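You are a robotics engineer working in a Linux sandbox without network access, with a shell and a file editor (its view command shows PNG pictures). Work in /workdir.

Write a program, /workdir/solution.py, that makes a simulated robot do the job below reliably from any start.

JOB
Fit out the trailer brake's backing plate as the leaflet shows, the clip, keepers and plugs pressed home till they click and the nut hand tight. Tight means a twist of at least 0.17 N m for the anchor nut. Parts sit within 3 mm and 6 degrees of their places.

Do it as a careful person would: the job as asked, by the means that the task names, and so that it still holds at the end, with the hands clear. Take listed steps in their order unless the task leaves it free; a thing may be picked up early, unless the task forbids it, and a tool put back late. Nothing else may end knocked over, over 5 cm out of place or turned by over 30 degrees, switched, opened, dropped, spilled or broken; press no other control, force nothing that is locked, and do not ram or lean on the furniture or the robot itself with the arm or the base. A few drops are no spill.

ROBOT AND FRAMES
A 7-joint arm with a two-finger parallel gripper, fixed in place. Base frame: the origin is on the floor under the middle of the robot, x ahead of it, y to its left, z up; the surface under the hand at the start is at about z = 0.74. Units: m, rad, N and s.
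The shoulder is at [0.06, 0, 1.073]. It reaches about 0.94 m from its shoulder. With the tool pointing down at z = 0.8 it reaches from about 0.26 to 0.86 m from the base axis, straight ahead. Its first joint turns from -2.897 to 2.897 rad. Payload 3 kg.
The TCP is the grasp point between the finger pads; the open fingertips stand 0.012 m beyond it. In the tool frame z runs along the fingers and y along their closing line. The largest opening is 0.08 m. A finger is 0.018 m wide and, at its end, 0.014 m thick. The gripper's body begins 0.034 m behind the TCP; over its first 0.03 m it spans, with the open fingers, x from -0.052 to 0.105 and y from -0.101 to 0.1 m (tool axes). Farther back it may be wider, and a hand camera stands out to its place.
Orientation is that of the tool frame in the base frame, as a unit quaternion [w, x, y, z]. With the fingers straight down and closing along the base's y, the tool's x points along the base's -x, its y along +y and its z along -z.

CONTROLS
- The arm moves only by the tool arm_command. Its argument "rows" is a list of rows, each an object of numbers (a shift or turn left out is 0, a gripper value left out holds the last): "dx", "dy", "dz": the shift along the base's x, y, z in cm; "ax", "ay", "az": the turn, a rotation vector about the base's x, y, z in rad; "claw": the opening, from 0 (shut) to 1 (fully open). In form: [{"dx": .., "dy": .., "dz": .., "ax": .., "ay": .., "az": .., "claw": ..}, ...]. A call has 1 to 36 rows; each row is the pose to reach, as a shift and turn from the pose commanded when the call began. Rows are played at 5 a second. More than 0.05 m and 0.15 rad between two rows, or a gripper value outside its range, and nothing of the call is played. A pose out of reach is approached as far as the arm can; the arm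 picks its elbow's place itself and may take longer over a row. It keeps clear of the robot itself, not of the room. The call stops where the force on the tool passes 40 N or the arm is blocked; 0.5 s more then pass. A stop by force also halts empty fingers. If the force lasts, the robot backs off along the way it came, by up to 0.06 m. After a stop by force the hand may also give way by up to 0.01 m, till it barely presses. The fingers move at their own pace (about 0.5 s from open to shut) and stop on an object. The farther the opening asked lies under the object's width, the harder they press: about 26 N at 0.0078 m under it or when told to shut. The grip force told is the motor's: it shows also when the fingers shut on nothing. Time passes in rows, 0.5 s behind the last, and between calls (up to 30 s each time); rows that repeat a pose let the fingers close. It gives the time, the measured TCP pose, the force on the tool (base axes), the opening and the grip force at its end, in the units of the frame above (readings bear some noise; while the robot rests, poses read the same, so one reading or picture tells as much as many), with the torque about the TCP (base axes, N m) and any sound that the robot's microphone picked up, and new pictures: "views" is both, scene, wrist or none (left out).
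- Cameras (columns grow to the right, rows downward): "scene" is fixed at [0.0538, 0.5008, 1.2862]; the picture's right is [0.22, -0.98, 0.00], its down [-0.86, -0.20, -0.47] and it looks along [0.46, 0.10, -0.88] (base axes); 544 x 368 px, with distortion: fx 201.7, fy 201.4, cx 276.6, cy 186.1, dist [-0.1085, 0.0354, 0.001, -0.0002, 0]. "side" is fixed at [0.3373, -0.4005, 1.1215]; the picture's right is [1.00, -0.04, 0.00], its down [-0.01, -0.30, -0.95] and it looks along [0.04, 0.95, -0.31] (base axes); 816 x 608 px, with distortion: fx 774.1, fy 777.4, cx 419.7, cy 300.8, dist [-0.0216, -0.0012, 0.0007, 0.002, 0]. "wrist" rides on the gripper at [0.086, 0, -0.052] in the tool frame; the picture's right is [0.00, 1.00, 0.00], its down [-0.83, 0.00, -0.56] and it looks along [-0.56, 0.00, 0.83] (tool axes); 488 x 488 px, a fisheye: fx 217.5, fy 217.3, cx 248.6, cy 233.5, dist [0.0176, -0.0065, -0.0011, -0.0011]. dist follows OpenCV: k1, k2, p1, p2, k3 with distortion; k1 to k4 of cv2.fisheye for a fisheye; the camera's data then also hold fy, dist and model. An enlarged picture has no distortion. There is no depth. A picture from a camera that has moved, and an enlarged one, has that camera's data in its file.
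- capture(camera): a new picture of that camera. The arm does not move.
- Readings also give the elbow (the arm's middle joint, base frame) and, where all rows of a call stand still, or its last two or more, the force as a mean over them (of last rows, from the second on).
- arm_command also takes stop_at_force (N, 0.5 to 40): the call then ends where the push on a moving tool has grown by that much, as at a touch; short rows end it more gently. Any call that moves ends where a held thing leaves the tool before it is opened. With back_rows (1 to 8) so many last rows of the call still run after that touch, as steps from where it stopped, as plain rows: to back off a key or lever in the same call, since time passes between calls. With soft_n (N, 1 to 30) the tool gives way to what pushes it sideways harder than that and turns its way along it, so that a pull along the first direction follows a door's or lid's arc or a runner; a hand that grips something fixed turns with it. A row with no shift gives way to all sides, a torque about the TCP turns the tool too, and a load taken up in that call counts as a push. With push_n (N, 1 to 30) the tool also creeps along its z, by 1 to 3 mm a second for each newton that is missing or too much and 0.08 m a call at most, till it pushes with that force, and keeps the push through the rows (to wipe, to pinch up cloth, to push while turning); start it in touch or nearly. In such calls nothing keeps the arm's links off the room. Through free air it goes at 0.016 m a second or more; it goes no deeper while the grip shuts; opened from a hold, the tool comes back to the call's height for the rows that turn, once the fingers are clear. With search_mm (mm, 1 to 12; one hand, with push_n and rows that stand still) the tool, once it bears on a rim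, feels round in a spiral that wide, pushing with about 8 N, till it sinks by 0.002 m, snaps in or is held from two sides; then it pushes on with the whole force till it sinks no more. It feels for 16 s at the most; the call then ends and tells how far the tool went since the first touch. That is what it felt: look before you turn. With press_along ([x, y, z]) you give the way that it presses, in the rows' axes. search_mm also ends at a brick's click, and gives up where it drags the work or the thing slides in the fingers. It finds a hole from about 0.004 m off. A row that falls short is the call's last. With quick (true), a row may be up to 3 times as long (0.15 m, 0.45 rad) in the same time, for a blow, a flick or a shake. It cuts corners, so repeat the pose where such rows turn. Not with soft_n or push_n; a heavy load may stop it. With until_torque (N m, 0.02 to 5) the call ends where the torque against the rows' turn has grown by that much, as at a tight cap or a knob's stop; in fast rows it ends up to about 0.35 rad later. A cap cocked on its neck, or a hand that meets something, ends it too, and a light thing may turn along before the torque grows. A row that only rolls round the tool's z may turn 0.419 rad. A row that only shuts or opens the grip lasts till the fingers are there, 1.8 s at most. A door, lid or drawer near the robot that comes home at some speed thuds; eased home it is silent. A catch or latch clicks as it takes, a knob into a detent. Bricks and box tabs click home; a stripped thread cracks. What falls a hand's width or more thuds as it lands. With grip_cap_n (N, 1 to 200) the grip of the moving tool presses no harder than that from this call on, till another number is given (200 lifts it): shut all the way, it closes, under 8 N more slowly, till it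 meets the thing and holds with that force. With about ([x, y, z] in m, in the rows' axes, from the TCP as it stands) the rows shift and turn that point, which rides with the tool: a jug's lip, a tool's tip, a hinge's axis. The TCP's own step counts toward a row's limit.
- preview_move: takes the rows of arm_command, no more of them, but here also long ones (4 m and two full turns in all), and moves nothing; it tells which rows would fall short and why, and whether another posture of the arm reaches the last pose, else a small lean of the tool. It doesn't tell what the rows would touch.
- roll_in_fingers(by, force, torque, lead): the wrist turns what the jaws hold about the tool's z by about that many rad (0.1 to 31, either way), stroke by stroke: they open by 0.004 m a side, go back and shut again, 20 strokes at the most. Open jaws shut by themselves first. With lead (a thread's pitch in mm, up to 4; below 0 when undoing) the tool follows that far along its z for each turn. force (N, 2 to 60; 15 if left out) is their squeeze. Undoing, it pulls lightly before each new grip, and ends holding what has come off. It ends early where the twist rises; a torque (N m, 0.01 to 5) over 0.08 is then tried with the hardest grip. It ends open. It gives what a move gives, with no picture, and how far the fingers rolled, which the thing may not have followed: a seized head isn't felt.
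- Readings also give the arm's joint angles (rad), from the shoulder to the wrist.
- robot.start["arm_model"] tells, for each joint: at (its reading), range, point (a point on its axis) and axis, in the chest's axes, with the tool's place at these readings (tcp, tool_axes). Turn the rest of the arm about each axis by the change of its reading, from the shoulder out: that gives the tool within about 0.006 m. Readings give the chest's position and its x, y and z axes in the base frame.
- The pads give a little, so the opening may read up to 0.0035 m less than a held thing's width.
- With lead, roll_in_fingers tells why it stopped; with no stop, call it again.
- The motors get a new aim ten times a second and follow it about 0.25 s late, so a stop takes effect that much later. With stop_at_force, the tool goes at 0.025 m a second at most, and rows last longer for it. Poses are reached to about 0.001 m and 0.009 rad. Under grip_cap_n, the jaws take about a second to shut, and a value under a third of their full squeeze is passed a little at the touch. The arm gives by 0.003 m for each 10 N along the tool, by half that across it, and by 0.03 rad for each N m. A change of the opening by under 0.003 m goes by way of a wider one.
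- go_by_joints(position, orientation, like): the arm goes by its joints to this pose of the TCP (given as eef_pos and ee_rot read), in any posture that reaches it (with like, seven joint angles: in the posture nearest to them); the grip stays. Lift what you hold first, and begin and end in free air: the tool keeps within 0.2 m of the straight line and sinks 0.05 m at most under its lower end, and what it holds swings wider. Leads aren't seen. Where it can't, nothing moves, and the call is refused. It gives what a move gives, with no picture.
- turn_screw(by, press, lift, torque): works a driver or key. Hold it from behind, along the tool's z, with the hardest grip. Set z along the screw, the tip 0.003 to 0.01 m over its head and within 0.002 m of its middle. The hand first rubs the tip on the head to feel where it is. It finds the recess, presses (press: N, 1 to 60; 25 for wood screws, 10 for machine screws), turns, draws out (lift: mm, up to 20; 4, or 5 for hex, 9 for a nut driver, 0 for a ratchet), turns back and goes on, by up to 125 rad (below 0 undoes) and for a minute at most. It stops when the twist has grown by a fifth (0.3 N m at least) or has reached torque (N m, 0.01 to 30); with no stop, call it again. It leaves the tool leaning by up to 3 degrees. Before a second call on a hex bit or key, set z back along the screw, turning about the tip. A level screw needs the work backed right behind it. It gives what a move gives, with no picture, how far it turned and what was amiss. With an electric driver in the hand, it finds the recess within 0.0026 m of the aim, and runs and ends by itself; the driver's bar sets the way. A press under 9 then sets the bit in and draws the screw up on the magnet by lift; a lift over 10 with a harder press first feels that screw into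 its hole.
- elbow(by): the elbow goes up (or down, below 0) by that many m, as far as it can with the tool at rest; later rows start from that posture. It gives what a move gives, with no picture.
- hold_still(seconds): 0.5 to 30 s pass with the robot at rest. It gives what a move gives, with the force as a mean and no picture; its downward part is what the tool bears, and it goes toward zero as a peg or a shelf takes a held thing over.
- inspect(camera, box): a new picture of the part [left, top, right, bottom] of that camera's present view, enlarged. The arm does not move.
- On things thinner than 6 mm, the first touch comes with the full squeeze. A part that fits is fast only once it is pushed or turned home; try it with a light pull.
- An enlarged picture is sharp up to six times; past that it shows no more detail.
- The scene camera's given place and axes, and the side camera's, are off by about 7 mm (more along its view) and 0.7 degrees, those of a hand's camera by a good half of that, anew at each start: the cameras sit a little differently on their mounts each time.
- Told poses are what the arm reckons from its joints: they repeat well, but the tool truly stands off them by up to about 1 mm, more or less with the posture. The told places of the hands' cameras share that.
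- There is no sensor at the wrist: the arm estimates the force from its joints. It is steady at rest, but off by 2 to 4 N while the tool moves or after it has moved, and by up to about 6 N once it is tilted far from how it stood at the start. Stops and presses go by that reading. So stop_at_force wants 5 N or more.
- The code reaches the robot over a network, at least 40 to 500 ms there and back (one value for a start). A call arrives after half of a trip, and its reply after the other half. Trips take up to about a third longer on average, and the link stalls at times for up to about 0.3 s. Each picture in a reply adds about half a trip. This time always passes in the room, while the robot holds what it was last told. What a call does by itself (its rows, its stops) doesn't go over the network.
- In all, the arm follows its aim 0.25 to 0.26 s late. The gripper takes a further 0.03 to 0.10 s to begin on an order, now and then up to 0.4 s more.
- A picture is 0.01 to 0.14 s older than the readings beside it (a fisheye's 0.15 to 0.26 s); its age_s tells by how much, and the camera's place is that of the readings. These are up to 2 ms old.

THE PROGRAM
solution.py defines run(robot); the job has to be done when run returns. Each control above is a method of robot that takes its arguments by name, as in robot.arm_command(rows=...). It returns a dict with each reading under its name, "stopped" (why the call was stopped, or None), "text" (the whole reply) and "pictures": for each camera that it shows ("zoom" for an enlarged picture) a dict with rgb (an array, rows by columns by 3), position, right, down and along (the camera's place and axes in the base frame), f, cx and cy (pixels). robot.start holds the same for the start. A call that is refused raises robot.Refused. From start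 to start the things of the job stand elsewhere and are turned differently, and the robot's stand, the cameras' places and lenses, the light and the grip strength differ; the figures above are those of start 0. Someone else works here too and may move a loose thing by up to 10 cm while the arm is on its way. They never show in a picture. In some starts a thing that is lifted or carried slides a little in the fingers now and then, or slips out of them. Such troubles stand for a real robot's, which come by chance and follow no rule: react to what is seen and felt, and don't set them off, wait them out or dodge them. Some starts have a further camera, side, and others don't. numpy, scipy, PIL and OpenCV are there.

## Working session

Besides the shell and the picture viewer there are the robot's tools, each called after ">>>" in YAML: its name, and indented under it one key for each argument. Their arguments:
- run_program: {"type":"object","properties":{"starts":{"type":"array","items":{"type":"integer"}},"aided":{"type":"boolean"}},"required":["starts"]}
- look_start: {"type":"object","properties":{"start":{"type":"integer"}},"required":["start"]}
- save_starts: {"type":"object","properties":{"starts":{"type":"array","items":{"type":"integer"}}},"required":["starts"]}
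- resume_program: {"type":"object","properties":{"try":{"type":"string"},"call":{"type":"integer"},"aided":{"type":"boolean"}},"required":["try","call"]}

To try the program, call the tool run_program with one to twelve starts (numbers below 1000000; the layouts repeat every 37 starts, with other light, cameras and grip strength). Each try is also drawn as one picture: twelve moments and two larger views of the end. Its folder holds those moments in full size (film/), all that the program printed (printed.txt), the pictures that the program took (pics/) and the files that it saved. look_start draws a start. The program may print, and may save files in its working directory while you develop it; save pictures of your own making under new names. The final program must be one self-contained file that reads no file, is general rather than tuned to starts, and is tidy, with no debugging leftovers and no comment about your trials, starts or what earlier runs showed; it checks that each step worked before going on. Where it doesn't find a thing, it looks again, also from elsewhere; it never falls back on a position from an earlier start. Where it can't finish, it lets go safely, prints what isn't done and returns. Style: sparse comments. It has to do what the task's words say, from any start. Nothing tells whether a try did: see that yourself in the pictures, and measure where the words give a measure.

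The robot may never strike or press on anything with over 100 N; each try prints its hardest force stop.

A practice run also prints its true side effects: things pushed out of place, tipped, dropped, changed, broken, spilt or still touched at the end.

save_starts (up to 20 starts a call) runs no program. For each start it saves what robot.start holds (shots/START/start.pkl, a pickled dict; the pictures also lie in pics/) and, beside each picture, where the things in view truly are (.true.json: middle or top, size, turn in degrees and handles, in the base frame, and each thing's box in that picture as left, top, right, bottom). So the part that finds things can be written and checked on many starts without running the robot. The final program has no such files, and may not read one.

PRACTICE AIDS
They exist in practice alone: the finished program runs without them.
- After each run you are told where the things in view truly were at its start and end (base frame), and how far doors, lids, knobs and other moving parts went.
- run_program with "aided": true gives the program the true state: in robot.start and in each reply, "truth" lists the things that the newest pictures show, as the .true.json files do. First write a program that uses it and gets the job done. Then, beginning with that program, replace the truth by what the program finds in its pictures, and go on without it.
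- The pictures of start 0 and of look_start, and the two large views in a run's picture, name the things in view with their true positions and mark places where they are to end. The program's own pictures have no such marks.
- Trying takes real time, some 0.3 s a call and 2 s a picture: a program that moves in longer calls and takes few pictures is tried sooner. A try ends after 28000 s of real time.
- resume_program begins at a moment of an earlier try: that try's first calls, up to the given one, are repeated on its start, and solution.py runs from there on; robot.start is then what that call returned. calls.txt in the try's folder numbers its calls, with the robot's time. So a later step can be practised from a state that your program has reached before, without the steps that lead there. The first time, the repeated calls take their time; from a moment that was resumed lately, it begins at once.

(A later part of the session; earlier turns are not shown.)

```bash
cd /workdir; cat src/d_see.py
```

```text
# ---------------------------------------------------------------- finding the plate

def blue_centre(view, level):
    """Where the blue disc in the plate's middle lies on the given level, and which way its label is."""
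    tones = view.tones(0.8)
    best = None
    for bluer in np.arange(0.25, 0.75, 0.07):
        blue = (tones[..., 2] - tones[..., 0] > bluer) & (tones[..., 2] - tones[..., 1] > 0.4 * bluer)
        count, labels = cv2.connectedComponents(cv2.morphologyEx(blue.astype(np.uint8), cv2.MORPH_OPEN, np.ones((3, 3))))
        for k in range(1, count):
            px = np.argwhere(labels == k)[:, ::-1]
            if not 60 < len(px) < 9000 or not view.inside(px, 2).all():
                continue
            flat = view.on_level(px, level)[:, :2].astype(np.float32)
            centre, radius = cv2.minEnclosingCircle(flat)
            filled = cv2.contourArea(cv2.convexHull(flat / MM)) * MM ** 2 / (np.pi * radius ** 2)
            error = abs(np.log(radius / 0.035)) + abs(filled - 0.85)
            if error < 0.35 and (best is None or error < best[0]):
                best = error, np.r_[centre, level], radius
    if best is None:
        return None
    _, centre, radius = best
    around = np.array([heading(a) for a in np.radians(np.arange(0, 360, 4))])
    px = view.project(centre + radius * np.linspace(0.55, 0.85, 6)[:, None, None] * around)
    red = sample(tones, px)[..., 0].mean(0)
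    white = np.maximum(red - np.median(red) - 0.15, 0)
    return (centre, bearing(white @ around)) if white.any() else None


def fit_plate_and_mount(views, T, mount_error, stages):
    """Fits the plate's pose and the error of the camera's mounting together."""
    prior = T
    sigma = np.r_[0.02, 0.02, 0.001, 0.0005, 0.0005, 0.2, [0.006] * 3, [0.007] * 3]
    for shape, reach in stages:
        for view in views:
            view.cam = view.told @ mount_error
        terms = [edge_terms(view, shape, T, reach, with_camera=True) for view in views]
        step = robust_step(terms, reach, np.r_[difference(T, prior), difference(mount_error, np.eye(4))], sigma)
        T, mount_error = nudged(T, step[:6]), mount_error @ nudged(np.eye(4), step[6:])
    for view in views:
        view.cam = view.told @ mount_error
    return T, mount_error


def plate_grey(views, plate):
    """The colour of the plate's face in this light."""
    face = apply(plate, [r * heading(a) for r in (0.05, 0.08, 0.115) for a in np.arange(0, 2 * np.pi, 0.1)])
    return np.median(np.vstack([sample(v.rgb, v.project(face[v.sees(face)])[None])[0] for v in views]), 0)


# ---------------------------------------------------------------- what stands on the table

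CELL = 1 * MM
CONVINCING = 0.4
MAP_CORNER, MAP_SIZE = np.array([-0.68, -0.34]), (1400, 900)


def cells(points):
    index = ((points[..., :2] - MAP_CORNER) / CELL + 0.5).astype(np.int32)
    return np.clip(index[..., 0], 0, MAP_SIZE[0] - 1), np.clip(index[..., 1], 0, MAP_SIZE[1] - 1)


def disc(radius):
    n = int(round(radius / CELL))
    return (norm(np.mgrid[-n:n + 1, -n:n + 1].T) <= n + 0.3).astype(np.uint8)


class Part:
    def __init__(self, kind, T, quality=1.0):
        self.kind, self.T, self.quality = kind, T, quality
        self.fitted = self.confirmed = False
        self.tries = 0

    @property
    def centre(self):
        return apply(self.T, self.kind.middle)


class Bench:
    """The table as a map of heights in the plate's frame, with the parts that were seen on it."""

    def __init__(self, plate):
        self.plate, self.parts, self.leaflet = plate, [], None
        self.fixed = np.full(MAP_SIZE, TABLE, np.float32)
        (u0, u1), (v0, v1) = cells(np.array([BOARD_X, BOARD_Y]).T)
        self.fixed[u0:u1 + 1, v0:v1 + 1] = BOARD
        for shape in (PLATE, HOLDERS):
            self.stamp(self.fixed, shape.cloud(0.8 * MM))
        self.fixed = cv2.morphologyEx(self.fixed, cv2.MORPH_CLOSE, np.ones((2, 2)))
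        self.ground = self.fixed.copy()
        self.build_on(np.zeros((0, 3)))
        self.fixed[:, :cells(np.array([0, TABLE_Y[0] - 0.006]))[1]] = TABLE - 0.04
        (sill, wall), (end, _) = cells(np.array([[SILL_X, SILL_Y], [WALL_X, 0]]))
        self.fixed[sill:, :end], self.fixed[wall:] = SILL_TOP, 2.0

    def build_on(self, points):
        """Adds to what loose parts can rest on."""
        self.stamp(self.ground, points)
        ground = cv2.morphologyEx(self.ground, cv2.MORPH_CLOSE, np.ones((2, 2)))
        self.floor, self.reach_up = cv2.erode(ground, disc(2 * MM)), cv2.dilate(ground, disc(2 * MM))

    @staticmethod
    def stamp(heights, points):
        np.maximum.at(heights, cells(points), points[:, 2].astype(np.float32))

    def local(self, points):
        return apply(inv(self.plate), points)

    def add_leaflet(self, T):
        self.leaflet = T
        self.stamp(self.fixed, self.local(apply(T, LEAFLET.cloud(1.3 * MM))))

    def heights(self, without=None):
        heights = self.fixed.copy()
        for part in self.parts:
            if part is not without:
                self.stamp(heights, self.local(apply(part.T, part.kind.cloud)))
        return heights

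    def gap(self, kind, T):
        """How far a part at T hangs above what it would rest on."""
        points = self.local(apply(T, kind.sparse))
        return (points[:, 2] - self.floor[cells(points)]).min()

    def settle(self, kind, T, eye):
        """T moved along the line of sight until the part rests."""
        ray = apply(T, kind.middle) - eye
        for _ in range(2):
            T = shifted(T, -ray * self.gap(kind, T) / ray[2])
        return T

    def bears(self, kind, T):
        """Whether a part at T is borne on all sides of its middle."""
        points, centre = self.local(apply(T, kind.cloud)), self.local(apply(T, kind.middle))
        touch = points[points[:, 2] < self.reach_up[cells(points)] + 1.2 * MM]
        if any(norm(p.centre - apply(T, kind.middle)) < p.kind.radius + kind.radius - 3 * MM for p in self.parts
               if p.kind.round and not p.fitted):
            return True
        return len(touch) > 2 and cv2.pointPolygonTest(cv2.convexHull((touch[:, :2] / MM).astype(np.float32)),
                                                       tuple(centre[:2] / MM), True) > -1

    def on_table(self, view, px):
        u, v, _ = np.moveaxis(self.local(view.on_level(px, self.plate[2, 3] + TABLE)), -1, 0)
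        return (TABLE_X[0] < u) & (u < TABLE_X[1]) & (TABLE_Y[0] < v) & (v < TABLE_Y[1])

    def plain(self, view, px):
        """Which pixels have the board or the mat behind them, not the plate or the floor."""
        off_centre = norm(self.local(view.on_level(px, self.plate[2, 3] + 2 * MM)))
        return self.on_table(view, px) & (off_centre > PLATE_RADIUS + 3 * MM)

    def missing(self, kind):
        return kind.count - sum(part.kind is kind for part in self.parts)

    def convincing(self, part):
        """The score from which a close sighting counts; the plate is a poorer background than the table."""
        return 0.3 if self.on_plate(part.centre, 0.01) else 0.5

    def on_plate(self, point, margin=0.0):
        return norm(self.local(point)[:2]) < PLATE_RADIUS + margin

    def blockers(self, centre, without=None):
        near = [p for p in self.parts if p is not without and norm(p.centre - centre) < p.kind.radius + 0.07]
        return [(p.kind.shape, p.T) for p in near] + [(PLATE_FITTINGS, self.plate)] * int(self.on_plate(centre, 0.015))


# ---------------------------------------------------------------- telling the parts in a picture

# Log red over green, log blue over green (both against the plate's grey), and their spread.
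PAINTS = {"wood": (0.18, -0.345, 0.05), "mat": (-0.21, -0.175, 0.04), "neutral": (0.0, -0.03, 0.04),
          "green": (-0.55, -0.475, 0.1), "gold": (0.2, -0.8, 0.08), "red": (1.03, -0.145, 0.15),
          "copper": (0.51, -0.265, 0.06), "blue": (-0.35, 0.4, 0.1)}


def materials(rgb, white):
    """For each material, how likely each pixel shows it."""
    tones = np.log(rgb.astype(np.float32) / white.astype(np.float32) + 0.05)
    red, blue, light = tones[..., 0] - tones[..., 1], tones[..., 2] - tones[..., 1], tones.mean(-1)
    like = {}
    for name, (r, b, spread) in PAINTS.items():
        warm, tint = (red - r - blue + b) / (spread + 0.05), (red - r + blue - b) / spread
        like[name] = 1 / (1 + (warm ** 2 + tint ** 2) / 8) ** 3
    total = sum(like.values())
    like = {name: value / total for name, value in like.items()}
    like["steel"] = like["neutral"] * np.clip((light + 1.1) / 0.5, 0, 1)
    like["dark"] = like["neutral"] * np.clip((-0.4 - light) / 0.35, 0, 1)
    return like


def dots(view, px):
    mask = np.zeros(view.size[::-1], np.uint8)
    mask[tuple(np.round(px).astype(int).T[::-1])] = 1
    return mask


def probes(view, kind, T):
    """Pixel places on the part's edges, on its body, just outside it and on its smooth faces; the edges' angles."""
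    px, normal = edge_pixels(view, T, *edge_points(kind.shape, *outline(view, kind.shape, T, 2.0)))
    mask = silhouette(view, kind.shape, T).astype(np.uint8)
    body = cv2.erode(mask, np.ones((3, 3))) & silhouette(view, kind.shape, T, 0.55)
    outside = cv2.dilate(mask, np.ones((9, 9))) - cv2.dilate(mask, np.ones((5, 5)))
    smooth = mask > cv2.dilate(dots(view, px), disc(2 * CELL))
    areas = [np.argwhere(m)[::int(m.sum()) // 61 + 1, ::-1].astype(float) for m in (body, outside, smooth)]
    return [px] + areas, np.arctan2(normal[:, 1], normal[:, 0])


def round_probes(view, kind, T):
    """The same for a round part in the middle of a facing view, from a store of upright drawings."""
    C = inv(view.cam) @ T
    slant = int(round(np.degrees(np.arccos(np.clip(-C[2, 2], -1, 1))) / 4))
    distance = 1.3 ** round(np.log(C[2, 3]) / np.log(1.3))
    if (slant, distance) not in kind.templates:
        half = int(kind.radius / kind.scale * 1.15) + 8
        blank = View(dict(rgb=np.zeros((2 * half + 1, 2 * half + 1, 3), np.uint8), position=(0, 0, 0), right=X, down=Y,
                          along=Z, f=distance / kind.scale, cx=half, cy=half))
        groups, angle = probes(blank, kind, pose(distance * Z, rot(np.radians(180 - 4 * slant) * Y)))
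        kind.templates[slant, distance] = [px - half for px in groups], angle
    groups, angle = kind.templates[slant, distance]
    turn = bearing(C[:3, 2])
    R = rot(turn * Z)[:2, :2].T * view.focal[0] * kind.scale / C[2, 3]
    middle = view.pixels(C[:3, 3])
    return [px @ R + middle for px in groups], angle + turn


class Judge:
    """Scores poses of one kind of part by the edges and colours of a facing view."""

    def __init__(self, bench, view, kind, centre, reach):
        self.kind, self.reach = kind, int(reach / kind.scale)
        self.view = view = view.facing(centre, 1.2 * kind.radius + reach + 9 * kind.scale, kind.scale)
        tones = view.tones(0.6)
        slope = [cv2.Sobel(tones, -1, *d, ksize=3) / 8 for d in ((1, 0), (0, 1))]
        grey = [s.mean(-1) for s in slope]
        hue = [s - g[..., None] for s, g in zip(slope, grey)]
        xx, xy, yy = (grey[i] * grey[j] + 3 * (hue[i] * hue[j]).sum(-1) for i, j in ((0, 0), (0, 1), (1, 1)))
        power = xx + yy + 1e-9
        ridge = power / (power + 0.03 ** 2) * np.sqrt(power / cv2.dilate(power, np.ones((5, 5))))
        channels = [ridge * ((np.cos(a) ** 2 * xx + np.sin(2 * a) * xy + np.sin(a) ** 2 * yy) / power) ** 3
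                    for a in np.arange(8) * np.pi / 8]
        like = materials(view.rgb, view.white)
        own = np.minimum(sum(like[name] for name in kind.materials), 1)
        self.seen = view.known.copy()
        for shape, T in [view.hand] * bool(view.hand):
            self.seen &= ~silhouette(view, shape, T)
        beside = own.copy()
        if "steel" in kind.materials:
            grey = ~bench.plain(view, np.mgrid[:len(own), :len(own)].T)
            own[grey], beside[grey] = 0.6 * own[grey], 0.2
        for shape, T in view.blockers:
            taken = silhouette(view, shape, T)
            own[taken] = 0.3 if shape.materials & kind.shape.materials else np.maximum(own[taken], 0.3)
            beside[taken] = 0.2
            px, normal = edge_pixels(view, T, *edge_points(shape, *outline(view, shape, T, 1.5)))
            for k, channel in enumerate(channels):
                along = px[abs(normal @ heading(k * np.pi / 8)[:2]) > 0.85]
                known = cv2.dilate(dots(view, along), disc(2 * CELL)) > 0
                channel[known] = np.minimum(channel[known], 0.3)
        self.channels = np.array([np.where(self.seen, c, unseen) for c, unseen in
                                  zip(channels + [own, beside, ridge ** 2], [0.3] * 8 + [0.5, 0.2, 0.1])], np.float32)

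    def scan(self, marks, reach):
        """The best score of the probes within so many pixels, and the shift that gives it."""
        groups, angle = marks
        counts = [len(px) for px in groups]
        if min(counts[:2]) < 5:
            return 0.0, np.zeros(2)
        n = self.view.size[0]
        spots = np.clip(np.round(np.vstack(groups)).astype(int), reach, n - 1 - reach)
        channel = np.r_[np.round(angle * 8 / np.pi).astype(int) % 8, np.repeat([8, 9, 10], counts[1:])]
        weight = np.repeat(np.array([0.65, 0.35, -0.3, -0.3 * (self.kind.radius < 0.03)]) / np.maximum(counts, 1), counts)
        shifts = np.mgrid[-reach:reach + 1, -reach:reach + 1].reshape(2, -1).T
        score = weight.astype(np.float32) @ self.channels.take(
            ((channel * n + spots[:, 1]) * n + spots[:, 0])[:, None] + (shifts[:, 1] * n + shifts[:, 0]))
        return float(score.max()), shifts[score.argmax()]

    def rate(self, T, reach=0):
        return self.scan(probes(self.view, self.kind, T), reach)[0]


def attitudes(kind):
    """The ways that a part may lie, and whether each is a leaning one."""
    if not kind.round:
        return [(rot(a * Z), False) for a in np.radians(np.arange(0, 360, 4))]
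    step = np.radians(90 / np.ceil(kind.radius / (4.5 * kind.scale) * np.pi / 2))
    found = []
    for tilt in np.arange(0, np.pi + 1e-6, step):
        if kind.tilts[0] - 1 < np.degrees(tilt) < kind.tilts[1] + 1:
            span = np.pi if kind.reversible and np.sin(tilt) > 0.999 else 2 * np.pi
            turns = np.linspace(0, span, int(span * np.sin(tilt) / step) + 1, endpoint=False)
            found += [(rot(a * Z) @ rot(tilt * Y), abs(np.sin(2 * tilt)) > 0.01) for a in turns]
    return found


def polish(views, kind, T, sigma, scale):
    """Refines a pose on facing views; sigma says how far it may stray."""
    close = [view.facing(apply(T, kind.middle), 1.15 * kind.radius + 12 * scale, scale) for view in views]
    reaches = [r for r in (14, 9, 6) if r * scale < 4.5 * kind.scale] + [4, 2.5, 2]
    centred = pose(-kind.middle)
    fit = refine(close, kind.centred, T @ inv(centred), reaches, sigma) @ centred
    if kind.round and kind.name != "nut":
        fit = pose(fit[:3, 3], swing(T[:3, 2], fit[:3, 2]) @ T[:3, :3])
    return fit


def greyness(views, points):
    """How far the pictures show these points as neither coloured nor wooden."""
    seen = [materials(sample(v.rgb, v.project(points[v.sees(points)])[None]), v.white)["neutral"][0]
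            for v in views if v.sees(points).any()]
    return np.concatenate(seen + [[0.5]]).mean()


def glance(judge, T, reach):
    """The best score of a pose shifted across the view by up to so many pixels, and the shifted pose."""
    kind, view = judge.kind, judge.view
    score, shift = judge.scan((round_probes if kind.round else probes)(view, kind, T), reach)
    return score, shifted(T, view.cam[:3, :2] @ shift * kind.scale)


def tipped(bench, judges, kind, T):
    """The likeliest poses near T of a shoe or the lever that lies across something."""
    eye, middle = judges[0].view.cam[:3, 3], apply(T, kind.middle)
    turns = [rot(tilt * heading(a)) @ rot(yaw * Z) for tilt in (0.15, 0.3, 0.46, 0.64)
             for a in np.arange(0, 2 * np.pi, 0.17 / tilt) for yaw in (-0.16, -0.08, 0, 0.08, 0.16)]
    guesses = [glance(judges[0], bench.settle(kind, pose(middle, R @ T[:3, :3]) @ pose(-kind.middle), eye), 9) for R in turns]
    ray = unit(middle - eye)
    guesses = [shifted(T, depth * ray) for _, T in sorted(guesses, key=lambda guess: -guess[0])[:10]
               for depth in np.arange(-20, 21, 5) * MM]
    return sorted(guesses, key=lambda T: -sum(judge.rate(T, 1) for judge in judges))[:3]


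def recognise(bench, views, kind, near, reach, fine=False):
    """The likeliest pose of such a part within reach of a point."""
    judges = [Judge(bench, view, kind, near, reach) for view in views]
    first, scale = judges[0], kind.scale * (0.4 if fine else 0.7)

    def assess(T, leaning):
        tilt = 0.15 if leaning or kind.name == "adjuster" else 0.002 if kind.round else 0.04
        sigma = [0.005, 0.005, 0.002 if leaning else 0.001, tilt, tilt, 0.15]
        fit = polish(views, kind, T, sigma, scale)
        if not kind.round:
            slid = [fit @ pose(R=rot(a * Z)) for a in np.radians(np.arange(-7.5, 8, 1.5))]
            fit = polish(views, kind, max(slid, key=judges[-1].rate), sigma, scale)
        quality = np.mean([judge.rate(fit) for judge in judges])
        quality -= 0.015 * leaning + (0.07 if kind.round and not bench.bears(kind, fit) else 0)
        if "shoe" in kind.name:
            grey = greyness(views, apply(fit, kind.lining))
            quality += 0.2 * (grey - 0.5) * (1 if kind.name == "grey shoe" else -1)
        return Part(kind, fit, quality)

    guesses = []
    for R, leaning in attitudes(kind):
        score, T = glance(first, pose(near - R @ kind.middle, R), first.reach)
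        guesses.append((score - 0.03 * leaning, leaning, T))
    guesses.sort(key=lambda guess: -guess[0])
    results, tried = [], {False: [], True: []}
    for score, leaning, T in guesses:
        if score < guesses[0][0] - 0.12 or (results and score < 0.35):
            break
        mark = T[:3, 2 if kind.round else 0]
        if len(tried[leaning]) == 2 + fine or any(
                (abs(mark @ m) if kind.reversible else mark @ m) > 0.92 for m in tried[leaning]):
            continue
        tried[leaning].append(mark)
        T = bench.settle(kind, T, first.view.cam[:3, 3])
        results += [assess(T @ pose(R=rot(spin * Z)), leaning) for spin in ((0, 0.35, 0.7) if kind.name == "nut" else (0,))]
    best = max(results, key=lambda part: part.quality)
    if fine and not kind.round and best.quality < 0.7:
        results += [assess(T, True) for T in tipped(bench, judges, kind, best.T)]
    return max(results, key=lambda part: part.quality)


# ---------------------------------------------------------------- taking stock

class Mosaic:
    """The pictures laid side by side on one level of the plate's frame."""
    STEP = 2 * MM

    def __init__(self, bench, views, level):
        self.views = [view for view in views if view.dist is None]
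        self.grid = np.dstack(np.meshgrid(np.arange(*TABLE_X, self.STEP), np.arange(TABLE_Y[0] - 0.02, 0.4, self.STEP)))
        self.points = apply(bench.plate, np.dstack([self.grid, np.full(self.grid.shape[:2], level)]))
        rgb = np.full(self.points.shape, 128, np.uint8)
        best = np.zeros(self.grid.shape[:2])
        self.source, self.plain = np.full(best.shape, -1), np.zeros(best.shape, bool)
        self.px = np.zeros(self.grid.shape, int)
        for k, view in enumerate(self.views):
            u = bench.local(view.on_level(view.size * np.array([[0, 0], [0, 1], [1, 0], [1, 1]]), self.points[0, 0, 2]))[:, 0]
            strip = np.s_[:, slice(*np.searchsorted(self.grid[0, :, 0], [u.min(), u.max()]))]
            points = self.points[strip]
            if not points.size:
                continue
            px = view.project(points)
            worth = unit(view.cam[:3, 3] - points)[..., 2] * view.sees(points)
            take = worth > best[strip]
            rgb[strip][take] = sample(cv2.GaussianBlur(view.rgb, (0, 0), 1.0), px)[take]
            best[strip][take], self.source[strip][take], self.px[strip][take] = worth[take], k, px[take]
            self.plain[strip][take] = bench.plain(view, px[take])
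        self.like = materials(rgb, views[0].white)
        self.open = self.source >= 0

    def explain(self, shape, T, margin=2):
        """Strikes out what the shape covers, and so many pixels round it."""
        for k, view in enumerate(self.views):
            mine = self.source == k
            if mine.any():
                mask = cv2.dilate(silhouette(view, shape, T).astype(np.uint8), disc(margin * CELL))
                self.open[mine] &= mask[self.px[mine][:, 1], self.px[mine][:, 0]] == 0

    def stencil(self, points, yaw, half):
        mask = np.zeros((2 * half + 1, 2 * half + 1), np.float32)
        spots = np.round(points[:, :2] @ rot(yaw * Z)[:2, :2].T / self.STEP).astype(int) + half
        mask[spots[:, 1], spots[:, 0]] = 1
        return mask

    def seeds(self, kind, area, count):
        """Places with enough of the part's colours."""
        own = (np.minimum(sum(self.like[name] for name in kind.materials), 1) * self.open * area).astype(np.float32)
        if kind.round:
            fit = np.subtract(*(cv2.GaussianBlur(own, (0, 0), k * kind.radius / self.STEP) for k in (0.45, 1.3)))
        else:
            stencils = (self.stencil(kind.cloud - kind.middle, yaw, int(kind.radius / self.STEP) + 2)
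                        for yaw in np.arange(0, 2 * np.pi, 0.25))
            fit = 0
            for stencil in stencils:
                fit = np.maximum(fit, cv2.filter2D(own, -1, stencil / stencil.sum(), borderType=cv2.BORDER_CONSTANT) - 0.3)
        found = []
        while len(found) < count and fit.max() > 0.1:
            at = np.unravel_index(fit.argmax(), fit.shape)
            found.append(self.points[at])
            fit[norm(self.grid - self.grid[at]) < 1.3 * kind.radius] = 0
        return found


def find_leaflet(bench, views):
    """The leaflet's pose, from where its lower edge meets the mat."""
    mosaic = Mosaic(bench, views, TABLE)
    behind = mosaic.grid[..., 1] > BOARD_Y[1] + 0.005
    paper = ((1 - 2 * mosaic.like["mat"]) * (mosaic.open & behind)).astype(np.float32)
    u, v = np.mgrid[-0.24:0.24:MM, -0.02:0.04:MM].reshape(2, -1)
    within = (abs(u) < 0.21) & (v > 0)
    best = 0.25, None
    for yaw in np.arange(-0.8, 0.8, 0.03):
        inner, outer = (mosaic.stencil(np.c_[u, v][m], yaw, 124) for m in (within, ~within))
        fit = cv2.filter2D(paper, -1, 0.5 * (inner / inner.sum() - outer / outer.sum()), borderType=cv2.BORDER_CONSTANT)
        at = np.unravel_index(fit.argmax(), fit.shape)
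        if fit[at] > best[0]:
            best = fit[at], pose(mosaic.points[at], bench.plate[:3, :3] @ rot(yaw * Z))
    return best[1]


def best_views(views, kind, centre):
    """The pictures that show most of a part's surroundings, the sharper and steeper ones first."""
    around = centre + kind.radius * np.array([0 * Z] + [heading(a) for a in np.arange(8) * np.pi / 4])
    ranked = sorted(((v.sees(around, 6).mean(), unit(v.cam[:3, 3] - centre)[2] - 0.3 * (v.dist is not None), k)
                     for k, v in enumerate(views)), reverse=True)
    return [views[k] for n, (share, worth, k) in enumerate(ranked) if n == 0 or (
        share > (0.9 if kind.round else 0.3) and worth > 0.6 and views[k].dist is None)][:2 if kind.round else 3]


RIVALS = [("brown shoe", "grey shoe"), ("lever",), ("magnet",), ("washer",), ("adjuster",), ("keeper",),
          ("red spring",), ("green spring",), ("plug", "seat", "clip", "nut")]


def take_stock(bench, views):
    """Finds the loose parts anew, but for those that were seen closely and are still there."""
    bench.parts = [p for p in bench.parts if p.fitted or p.confirmed and Judge(
        bench, best_views(views, p.kind, p.centre)[0], p.kind, p.centre, 0).rate(p.T, 2) > CONVINCING]
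    mosaic = Mosaic(bench, views, BOARD + 9 * MM)
    for part in bench.parts:
        mosaic.explain(part.kind.shape, part.T)
    if bench.leaflet is not None:
        mosaic.explain(LEAFLET, bench.leaflet, 12)
    for names in RIVALS:
        kinds = [KINDS[name] for name in names if bench.missing(KINDS[name])]
        candidates = []
        for kind in kinds:
            for seed in mosaic.seeds(kind, mosaic.plain, sum(map(bench.missing, kinds)) + (2 if kind.round else 0)):
                chosen = best_views(views, kind, seed)
                for view in chosen:
                    view.blockers = bench.blockers(seed) if kind.round else []
                candidates.append(recognise(bench, chosen, kind, seed, 0.35 * kind.radius + 0.004))
        for part in sorted(candidates, key=lambda part: -part.quality):
            clash = any(norm((part.centre - p.centre)[:2]) < (0.015 if part.kind.round else 0.04)
                        for p in bench.parts if p.kind.name in names)
            if part.quality > CONVINCING and bench.missing(part.kind) and not clash:
                bench.parts.append(part)
                mosaic.explain(part.kind.shape, part.T)


def find_on_plate(bench, views, kind):
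    """The likeliest places of a loose part of this kind on the plate or against it."""
    reach = 0.018 if kind.round else 0.03
    marks = np.arange(-8, 9) * 1.8 * reach
    candidates, found = [], []
    for seed in (apply(bench.plate, [u, v, 0.012]) for u in marks for v in marks):
        if views and bench.on_plate(seed, 0.012 if kind.round else 0.05):
            chosen = best_views(views, kind, seed)
            for view in chosen:
                view.blockers = bench.blockers(seed)
            candidates.append(recognise(bench, chosen, kind, seed, reach))
    for part in sorted(candidates, key=lambda part: -part.quality):
        if not any(p.kind is kind and norm(p.centre - part.centre) < min(kind.radius, 0.025) for p in bench.parts + found):
            found.append(part)
    return found[:4]


def find_in_hand(bench, view, kind, hold):
    """The pose of a part that was last seen in the fingers at hold, and the share of its edges that show."""
    firm = 0.004 if kind.round and kind.name != "adjuster" else 0.02
    sigma = in_axes(view.tool, [1.5 * MM, 0.7 * MM, 1.5 * MM, firm, 0.03, firm])
    expected = apply(view.tool @ hold, kind.middle)
    judge = Judge(bench, view, kind, expected, 0.008)
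    sharp = view.facing(expected, 1.3 * kind.radius + 0.008, 0.3 * kind.scale)
    down = unit(-view.tool[2, :3] * [1, 0, 1])
    turn = min(0.15, 0.003 / kind.radius)
    slides = [view.tool @ pose(sunk * MM * down, rot(turns * turn * Y)) @ hold
              for sunk in np.arange(-4, 11) for turns in range(-3, 4)]
    fits = []
    for k, fit in enumerate([view.tool @ hold] + sorted(slides, key=lambda guess: -judge.rate(guess))[:4]):
        for _ in range(1 + (k > 0)):
            fit = polish([view], kind, fit, sigma, 0.3 * kind.scale)
        edges = support(sharp, kind.shape, fit)[0]
        fits.append((edges + 0.5 * judge.rate(fit) - 0.08 * (k > 0) - 0.2 * norm(difference(fit, view.tool @ hold)[3:]),
                     edges, fit))
    _, edges, T = max(fits, key=lambda found: found[0])

    # One picture tells little of a small part's distance, and parts slide downward rather than sideways.
    moved_by, ray = apply(T, kind.middle) - expected, unit(expected - view.cam[:3, 3])
    across = norm(np.cross(moved_by, ray))
    axes = np.array([np.cross(Y, down) / (0.5 * MM), down / (0.5 * MM + across)]) @ view.tool[:3, :3].T
    nearer = -(axes @ ray) @ (axes @ moved_by) / (norm(axes @ ray) ** 2 + (kind.radius / 4e-5) ** 2)
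    return shifted(T, kind.round * nearer * ray), edges
```

```bash
cd /workdir; cat src/e_plan.py
```

```text
# ---------------------------------------------------------------- planning grasps

MARGINS = (1 * MM, 2 * MM, 4 * MM, 7 * MM)
CRAMPED = {1 * MM: 0.7, 2 * MM: 0.25, 4 * MM: 0.08, 7 * MM: 0.0}
FLIPPED = pose(R=rot(np.pi * X))

# The round band that the fingers take: its radius and its ends along the axis, in mm.
BANDS = {"green spring": (10.9, -4.5, 4.5), "magnet": (24.9, -10, 9), "clip": (9, -6.8, 6), "plug": (10.95, -2.45, 7.5),
         "seat": (10.95, -2.7, 2.7), "red spring": (8.45, -9, 9), "keeper": (10.95, -5.4, 4.6),
         "washer": (21.95, -1.6, 1.6), "nut": (11.1, -5, 5), "adjuster": (7, 13, 31)}


def spun(angle):
    return pose(R=rot(angle * Z))


class Obstacles:
    """The heights that the hand has to stay above."""

    def __init__(self, bench, without=None, extra=None):
        self.into = inv(bench.plate)
        self.heights = bench.heights(without)
        if extra is not None:
            bench.stamp(self.heights, bench.local(extra))
        self.grown = [cv2.dilate(self.heights, disc(margin)) for margin in MARGINS]

    def depth(self, T, points, margin=0):
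        """How far the points at T dip into the obstacles, widened by that one of the margins."""
        local = apply(self.into @ T, points)
        return (self.grown[margin][cells(local)] - local[:, 2]).max()

    def room(self, T, *gaps):
        """The widest margin that the hand at T keeps, or 0."""
        points, corners = hand_points(*gaps)
        if self.depth(T, corners) > -0.7 * MM:
            return 0
        local = apply(self.into @ T, points)
        index, lowest = cells(local), local[:, 2] - 0.7 * MM
        kept = 0
        for margin, grown in zip(MARGINS, self.grown):
            if (grown[index] > lowest).any():
                break
            kept = margin
        return kept


class Grasp:
    """The tool's pose in the part's frame, and the width between the pads."""

    def __init__(self, G, width, cost, spins=(0.0,), slant=0.0, askew=0.0):
        self.G, self.width, self.cost, self.spins, self.slant = G, width, cost, spins, slant
        self.askew = pose(R=rot(askew * X))
        self.span = width + 0.02 * abs(np.sin(askew))


class Reach:
    """A chosen grasp: the tool's pose in the part's frame before and after the fingers shut."""

    def __init__(self, part, grasp, T, opening):
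        self.before = inv(part.T) @ T
        self.after = self.before @ inv(grasp.askew)
        self.width, self.opening = grasp.width, opening


def band_grasps(kind, slants, corners=False):
    """Grasps across a round part, with the tool at these slants to the part's axis."""
    radius, low, high = np.array(BANDS[kind.name]) * MM
    along = np.linspace(-0.5, 0.5, 21) * (high - low)
    spins = np.radians(np.arange(30 * corners, 360, 60 if kind.name == "nut" else 15))
    width = 2 * radius / np.cos(np.pi / 6 * corners)
    grasps = []
    for slant in np.radians(slants):
        R = STRAIGHT_DOWN @ rot(slant * Y)
        for x in (0, -3, 3, -6, 6) if abs(slant) > 0.45 else (0,):
            for z in (2, 4, 6, 7.5, 9, 10, 10.6, 11.2) if x == 0 else (6, 9, 10.6):
                spot = np.array([x, 0, z]) * MM
                line = spot + along[:, None] * R[2]
                length = ((abs(line[:, 0]) < 8 * MM) & (abs(line[:, 2] - 3.5 * MM) < 8.2 * MM)).mean() * (high - low)
                if length >= min(0.6 * (high - low), 6 * MM):
                    cost = 1.5 * max(0, 1 - length / min(high - low, 0.016)) + 0.02 * abs(x) + 0.01 * z + 0.6 * corners
                    grasps.append(Grasp(pose((low + high) / 2 * Z - R @ spot, R), width, cost, spins, slant))
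    return grasps


def end_grasps(width, back, cost=0.0):
    """Grasps on two faces square to a round part's axis, the pads' tips so far back from the axis."""
    R = np.array([Y, Z, X]).T
    return [Grasp(pose(-R[:, 2] * (FINGERTIP + back), R @ rot(turn * Z)), width, cost, np.radians(np.arange(0, 360, 10)))
            for turn in (0, np.pi)]


def arc_grasps(kind, slants, askews=(0,)):
    """Grasps across the lever's bow or a shoe's rim; askew ones tip the part as the fingers shut."""
    if kind.name == "lever":
        angles, best, radius, tips, width = np.arange(141, 241, 2), 195, 59.9 * MM, 1.2 * MM, 18 * MM
    else:
        angles, best, radius, tips, width = np.arange(-39, 55, 3), 6, 121.7 * MM, 23.2 * MM, 7 * MM
    if kind.name == "brown shoe":
        angles, best = 180 - angles, 180 - best
    grasps = []
    for angle, turn, slant, askew in itertools.product(angles, (-90, 90), np.radians(slants), np.radians(askews)):
        R = attitude(np.radians(angle + turn)) @ rot(slant * Y)
        outward = heading(np.radians(angle))
        dip = max(0, (R @ rot(askew * X))[:, 2] @ outward)  # The inner finger then hangs lower, over the web.
        if dip > 0.25:
            continue
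        tip = radius * outward + (tips + 9 * MM * abs(np.sin(slant)) + 0.024 * dip) * Z
        cost = min(((angle - best) / 25) ** 2, abs(angle - best) / 25) + 2 * abs(slant) + 3 * abs(askew)
        grasps.append(Grasp(pose(tip - FINGERTIP * R[:, 2], R), width, cost, askew=askew))
    return grasps


def fitting_grasps(kind):
    """The grasps in which a part can be put in its place."""
    if not kind.round:
        return [grasp for grasp in arc_grasps(kind, (0, -12, 12, -24, 24)) if grasp.cost < 1.5]
    if kind.name == "adjuster":
        return end_grasps(5.8 * MM, 8.2 * MM)
    grasps = band_grasps(kind, (0,) if kind.name in ("nut", "washer") else (0, -8, 8, -16, 16))
    for grasp in grasps:
        grasp.cost += 4 * abs(grasp.slant)
    return grasps


def moving_grasps(kind):
    """All grasps that hold a part, each with a guess at the cost of the pose it can be set down in."""
    if not kind.round:
        askews = (0,) if kind.name == "lever" else (0, -12, 12, -24, 24, -34, 34)
        return [(0, grasp) for grasp in arc_grasps(kind, (0, -15, 15, -30, 30, 45), askews)]
    slants = range(-100, 101, 5) if kind.reversible else range(-180, 180, 5)
    grasps = band_grasps(kind, slants) + band_grasps(kind, slants, True) * (kind.name == "nut")
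    if kind.name == "adjuster":
        return [(0, grasp) for grasp in grasps + fitting_grasps(kind)]
    beyond = [max(grasp.slant - 0.8, -0.5 - grasp.slant, 0) for grasp in grasps]
    ends = end_grasps(np.ptp(kind.cloud[:, 2]), -5 * MM, 0.8) if kind.radius < 0.02 else []
    return [(2 * round(b / 1.57 + 0.3) + 6 * min(b % 1.57, 0.3) ** 2, grasp) for b, grasp in zip(beyond, grasps)] + [
        (2, grasp) for grasp in ends]


def matched(kind, goal, T):
    """Of the poses that are as good as the goal for a round part, the one nearest to T."""
    if not kind.round:
        return goal
    axis = goal[:3, 2] * (np.sign(goal[:3, 2] @ T[:3, 2]) if kind.reversible else 1)
    return pose(goal[:3, 3], swing(T[:3, 2], axis) @ T[:3, :3])


def sits_at(kind, goal, T):
    miss = difference(T @ pose(kind.middle), matched(kind, goal, T) @ pose(kind.middle))
    return norm(miss[:3]) < 2.5 * MM and norm(miss[3:]) < np.radians(5)


def way_out(T):
    """The most upward direction in which open fingers leave a part."""
    return unit(Z - T[2, 1] * T[:3, 1])


def levelled(kind, T):
    """A round part's pose, turned about its own axis till its y is level."""
    return T @ spun(bearing(T[2, :3])) if kind.round and kind.name != "nut" and abs(T[2, 2]) < 0.999 else T


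def at_rest(kind, T):
    """The attitude into which a part falls when it is let go on a level surface."""
    if kind.round:
        rest = np.round(angle_between(T[:3, 2], Z) / (np.pi / 2)) * np.pi / 2
        axis = np.sin(rest) * unit(T[:3, 2] * [1, 1, 0]) + np.cos(rest) * Z
        return pose(T[:3, 3], swing(T[:3, 2], axis) @ T[:3, :3])
    return pose(apply(T, kind.middle), swing(T[:3, 2], Z) @ T[:3, :3]) @ pose(-kind.middle)


class Planner:
    def __init__(self, arm, bench):
        self.arm, self.bench = arm, bench
        self.failed = []

    def strain(self, T):
        """The cost of a tool pose for the arm, infinite if it is out of reach."""
        if T[2, 2] > -0.45 or not self.arm.reaches(T):
            return np.inf
        spare, _, sway, roll = self.arm.posture(T)
        tried = sum(norm(difference(T, F) * [1, 1, 1, 0.04, 0.04, 0.04]) < 0.012 for F in self.failed)
        return (0.5 * (1 + T[2, 2]) + 10 * max(0, 0.03 - spare) + 0.1 * sway ** 2 + 0.015 * abs(roll - self.arm.roll)
                + 0.6 * tried)

    def holds(self, obstacles, kind, poses, width, bound):
        """Those of the tool poses that are free and cheaper than the bound: cost, pose and opening to use."""
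        found = []
        for T in poses:
            if T[2, 2] > -0.45:
                continue
            best = bound, None
            for spare, extra in ((8 * MM, 0), (4.5 * MM, 0.3)):
                gaps = (width + spare, width)[:1 + (kind.round and kind.name != "adjuster")]
                room = obstacles.room(T, *gaps)
                if room and abs(T[2, 1]) > 0.05:
                    room = min([room] + [obstacles.room(shifted(T, d * way_out(T)), gaps[0]) for d in (0.008, 0.025)])
                if room and CRAMPED[room] + extra < best[0]:
                    best = CRAMPED[room] + extra, gaps[0]
                if room > 1.5 * MM:
                    break
            cost = best[0] + self.strain(T) if best[1] else bound
            if cost < bound:
                found.append((cost, T, best[1]))
        return sorted(found, key=lambda hold: hold[0]) + [(np.inf, None, None)]

    def taking(self, obstacles, kind, T, grasp, bound):
        sides = [T] + [T @ FLIPPED] * kind.reversible
        poses = [levelled(kind, side) @ spun(spin) @ grasp.G @ grasp.askew for side in sides for spin in grasp.spins]
        return self.holds(obstacles, kind, poses, grasp.span, bound)[0]

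    def placing(self, obstacles, kind, goal, G, width):
        """The best tool pose that has a part, held with G, in its place."""
        if kind.name == "adjuster":
            down = goal @ spun(bearing(-goal[2, :3]))
            poses = [down @ side @ spun(-bearing(G[:3, 2])) @ G for side in (np.eye(4), FLIPPED)]
        elif kind.round:
            G = FLIPPED @ G if kind.reversible and G[2, 2] > 0 else G
            poses = [goal @ spun(spin) @ G for spin in np.radians(np.arange(0, 360, 10))]
        else:
            poses = [goal @ G]
        return self.holds(obstacles, kind, poses, width, 9)[0]

    def around_goal(self, part, goal):
        return Obstacles(self.bench, part, None if part.kind.round else apply(goal, part.kind.cloud))

    def around_part(self, part):
        """The obstacles for taking a part, and the part as it rests on the map."""
        gap = self.bench.gap(part.kind, part.T)
        resting = Part(part.kind, shifted(part.T, -gap * Z) if gap < 2 * MM else part.T)
        return Obstacles(self.bench, part, None if part.kind.round else apply(resting.T, part.kind.cloud)), resting

    def direct(self, part, goal):
        """How to take the part so that it can go straight to its place."""
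        (here, resting), there = self.around_part(part), self.around_goal(part, goal)
        best = 3.0, None
        for grasp in sorted(fitting_grasps(part.kind), key=lambda grasp: grasp.cost):
            if grasp.cost >= best[0]:
                break
            cost, T, opening = self.taking(here, part.kind, resting.T, grasp, best[0] - grasp.cost)
            if T is not None:
                cost += grasp.cost + self.placing(there, part.kind, goal, grasp.G, grasp.width)[0]
                if cost < best[0]:
                    best = cost, Reach(resting, grasp, T, opening)
        return best[1]

    def indirect(self, part):
        """How to take the part so that it can be set down more handily."""
        kind = part.kind
        (here, resting), there = self.around_part(part), Obstacles(self.bench, part)
        takes, bound = [], np.inf
        for guess, grasp in sorted(moving_grasps(kind), key=lambda option: option[0] + option[1].cost):
            if grasp.cost + guess > bound:
                break
            cost, T, opening = self.taking(here, kind, resting.T, grasp, 3)
            if T is not None:
                takes.append((cost + grasp.cost + guess, cost + grasp.cost, Reach(resting, grasp, T, opening)))
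                bound = min(bound, takes[-1][0] + 0.8)
        spots = self.free_spots(there, kind, part.centre)[:3]
        best = np.inf, None
        for _, cost, reach in sorted(takes, key=lambda take: take[0])[:20]:
            cost += self.laying(there, spots, kind, reach.after, reach.width, hasty=True)[0]
            if cost < best[0]:
                best = cost, reach
        return best[1]

    def free_spots(self, obstacles, kind, near):
        """Flat, open places within easy reach, the best first."""
        heights = obstacles.heights
        steps = cv2.dilate(heights, np.ones((3, 3))) - cv2.erode(heights, np.ones((3, 3))) > 1.5 * MM
        flat, wide = (cv2.distanceTransform((~mask).astype(np.uint8), cv2.DIST_L2, 3)[::8, ::8] * CELL
                      for mask in (steps | (heights > BOARD + MM), heights > BOARD + 6 * MM))
        grid = np.dstack([*np.mgrid[:MAP_SIZE[0]:8, :MAP_SIZE[1]:8] * CELL + MAP_CORNER[:, None, None], heights[::8, ::8]])
        points = apply(self.bench.plate, grid)
        out = norm((points - self.arm.shoulder)[..., :2])
        worth = np.minimum(wide, 0.11) - 0.06 * norm(points - near) - 0.3 * np.maximum(abs(out - 0.58) - 0.08, 0)
        worth[(flat < min(kind.radius, 0.06) + 0.012) | (out > 0.75) | (out < 0.34) | (abs(grid[..., 0]) > 0.5)
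              | (abs(grid[..., 1] - 0.04) > 0.2)] = -9
        spots = []
        while len(spots) < 10 and worth.max() > -9:
            spots.append(points[np.unravel_index(worth.argmax(), worth.shape)])
            worth[norm(points - spots[-1]) < 0.04] = -9
        return spots

    def next_take(self, obstacles, kind, T):
        """The cost of taking up a part again that was let go at T, in a grasp that brings it on."""
        T = at_rest(kind, T)
        T = shifted(T, -self.bench.gap(kind, T) * Z)
        if kind.round and kind.name != "adjuster" and abs(T[2, 2]) < 0.5:
            grasps = band_grasps(kind, (-40, 56), kind.name == "nut")
            grasps = [grasp for grasp in grasps if grasp.cost < 1 and abs(inv(grasp.G)[0, 3]) < 3 * MM][::2]
        else:
            grasps = sorted(fitting_grasps(kind), key=lambda grasp: grasp.cost)[:8]
        best = 2.5
        for grasp in grasps:
            best = min(best, self.taking(obstacles, kind, T, grasp, best)[0])
            if best < 0.3:
                break
        return best

    def laying(self, obstacles, spots, kind, G, width, hasty=False):
        """How to set down a part held with G as near upright as can be: the cost, the tool's pose and the opening."""
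        if kind.reversible and G[2, 2] > 0:
            G = FLIPPED @ G
        rests = [(np.pi / 2, 0)] if kind.name == "adjuster" else [(0, 0), (np.pi / 2, 2), (np.pi, 4)][:3 if kind.round else 1]
        options = []
        for tilt in np.radians(np.arange(-40, 54, 3)):
            R = attitude(0) @ rot(tilt * Y)
            lean = angle_between((R @ G[:3, :3].T)[:, 2], Z)
            options += [(cost + 16 * (lean - rest) ** 2 + 0.2 * tilt ** 2, R) for rest, cost in rests if abs(lean - rest) < 0.35]
        best = np.inf, None, None
        for cost, R in sorted(options, key=lambda option: option[0]):
            body = apply(pose(R=R) @ inv(G), kind.sparse)
            foot = np.r_[apply(pose(R=R) @ inv(G), kind.middle)[:2], body[:, 2].min()]
            tips, corners = (points @ R[2] - foot[2] for points in (FINGER_POINTS, hand_points(width)[1]))
            drop = max(1.2 * MM - tips.min(), 0)
            cost += 120 * drop
            if drop > 4 * MM or corners.min() + drop < -8 * MM:
                continue
            for k, spot in enumerate(spots):
                bound = best[0] - cost - 0.03 * k - 0.3
                if bound < 0:
                    break
                poses = [pose(spot + drop * Z, rot(yaw * Z)) @ pose(-foot, R) for yaw in np.radians(np.arange(0, 360, 30))]
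                poses = [T for T in poses if obstacles.depth(T @ inv(G), kind.sparse, 2) < MM]
                for found, T, opening in self.holds(obstacles, kind, poses, width, bound)[:-1]:
                    found += cost + 0.03 * k
                    if found < best[0] - 0.3:
                        found += 0 if hasty else self.next_take(obstacles, kind, T @ inv(G))
                        best = min(best, (found, T, opening), key=lambda option: option[0])
        return best
```

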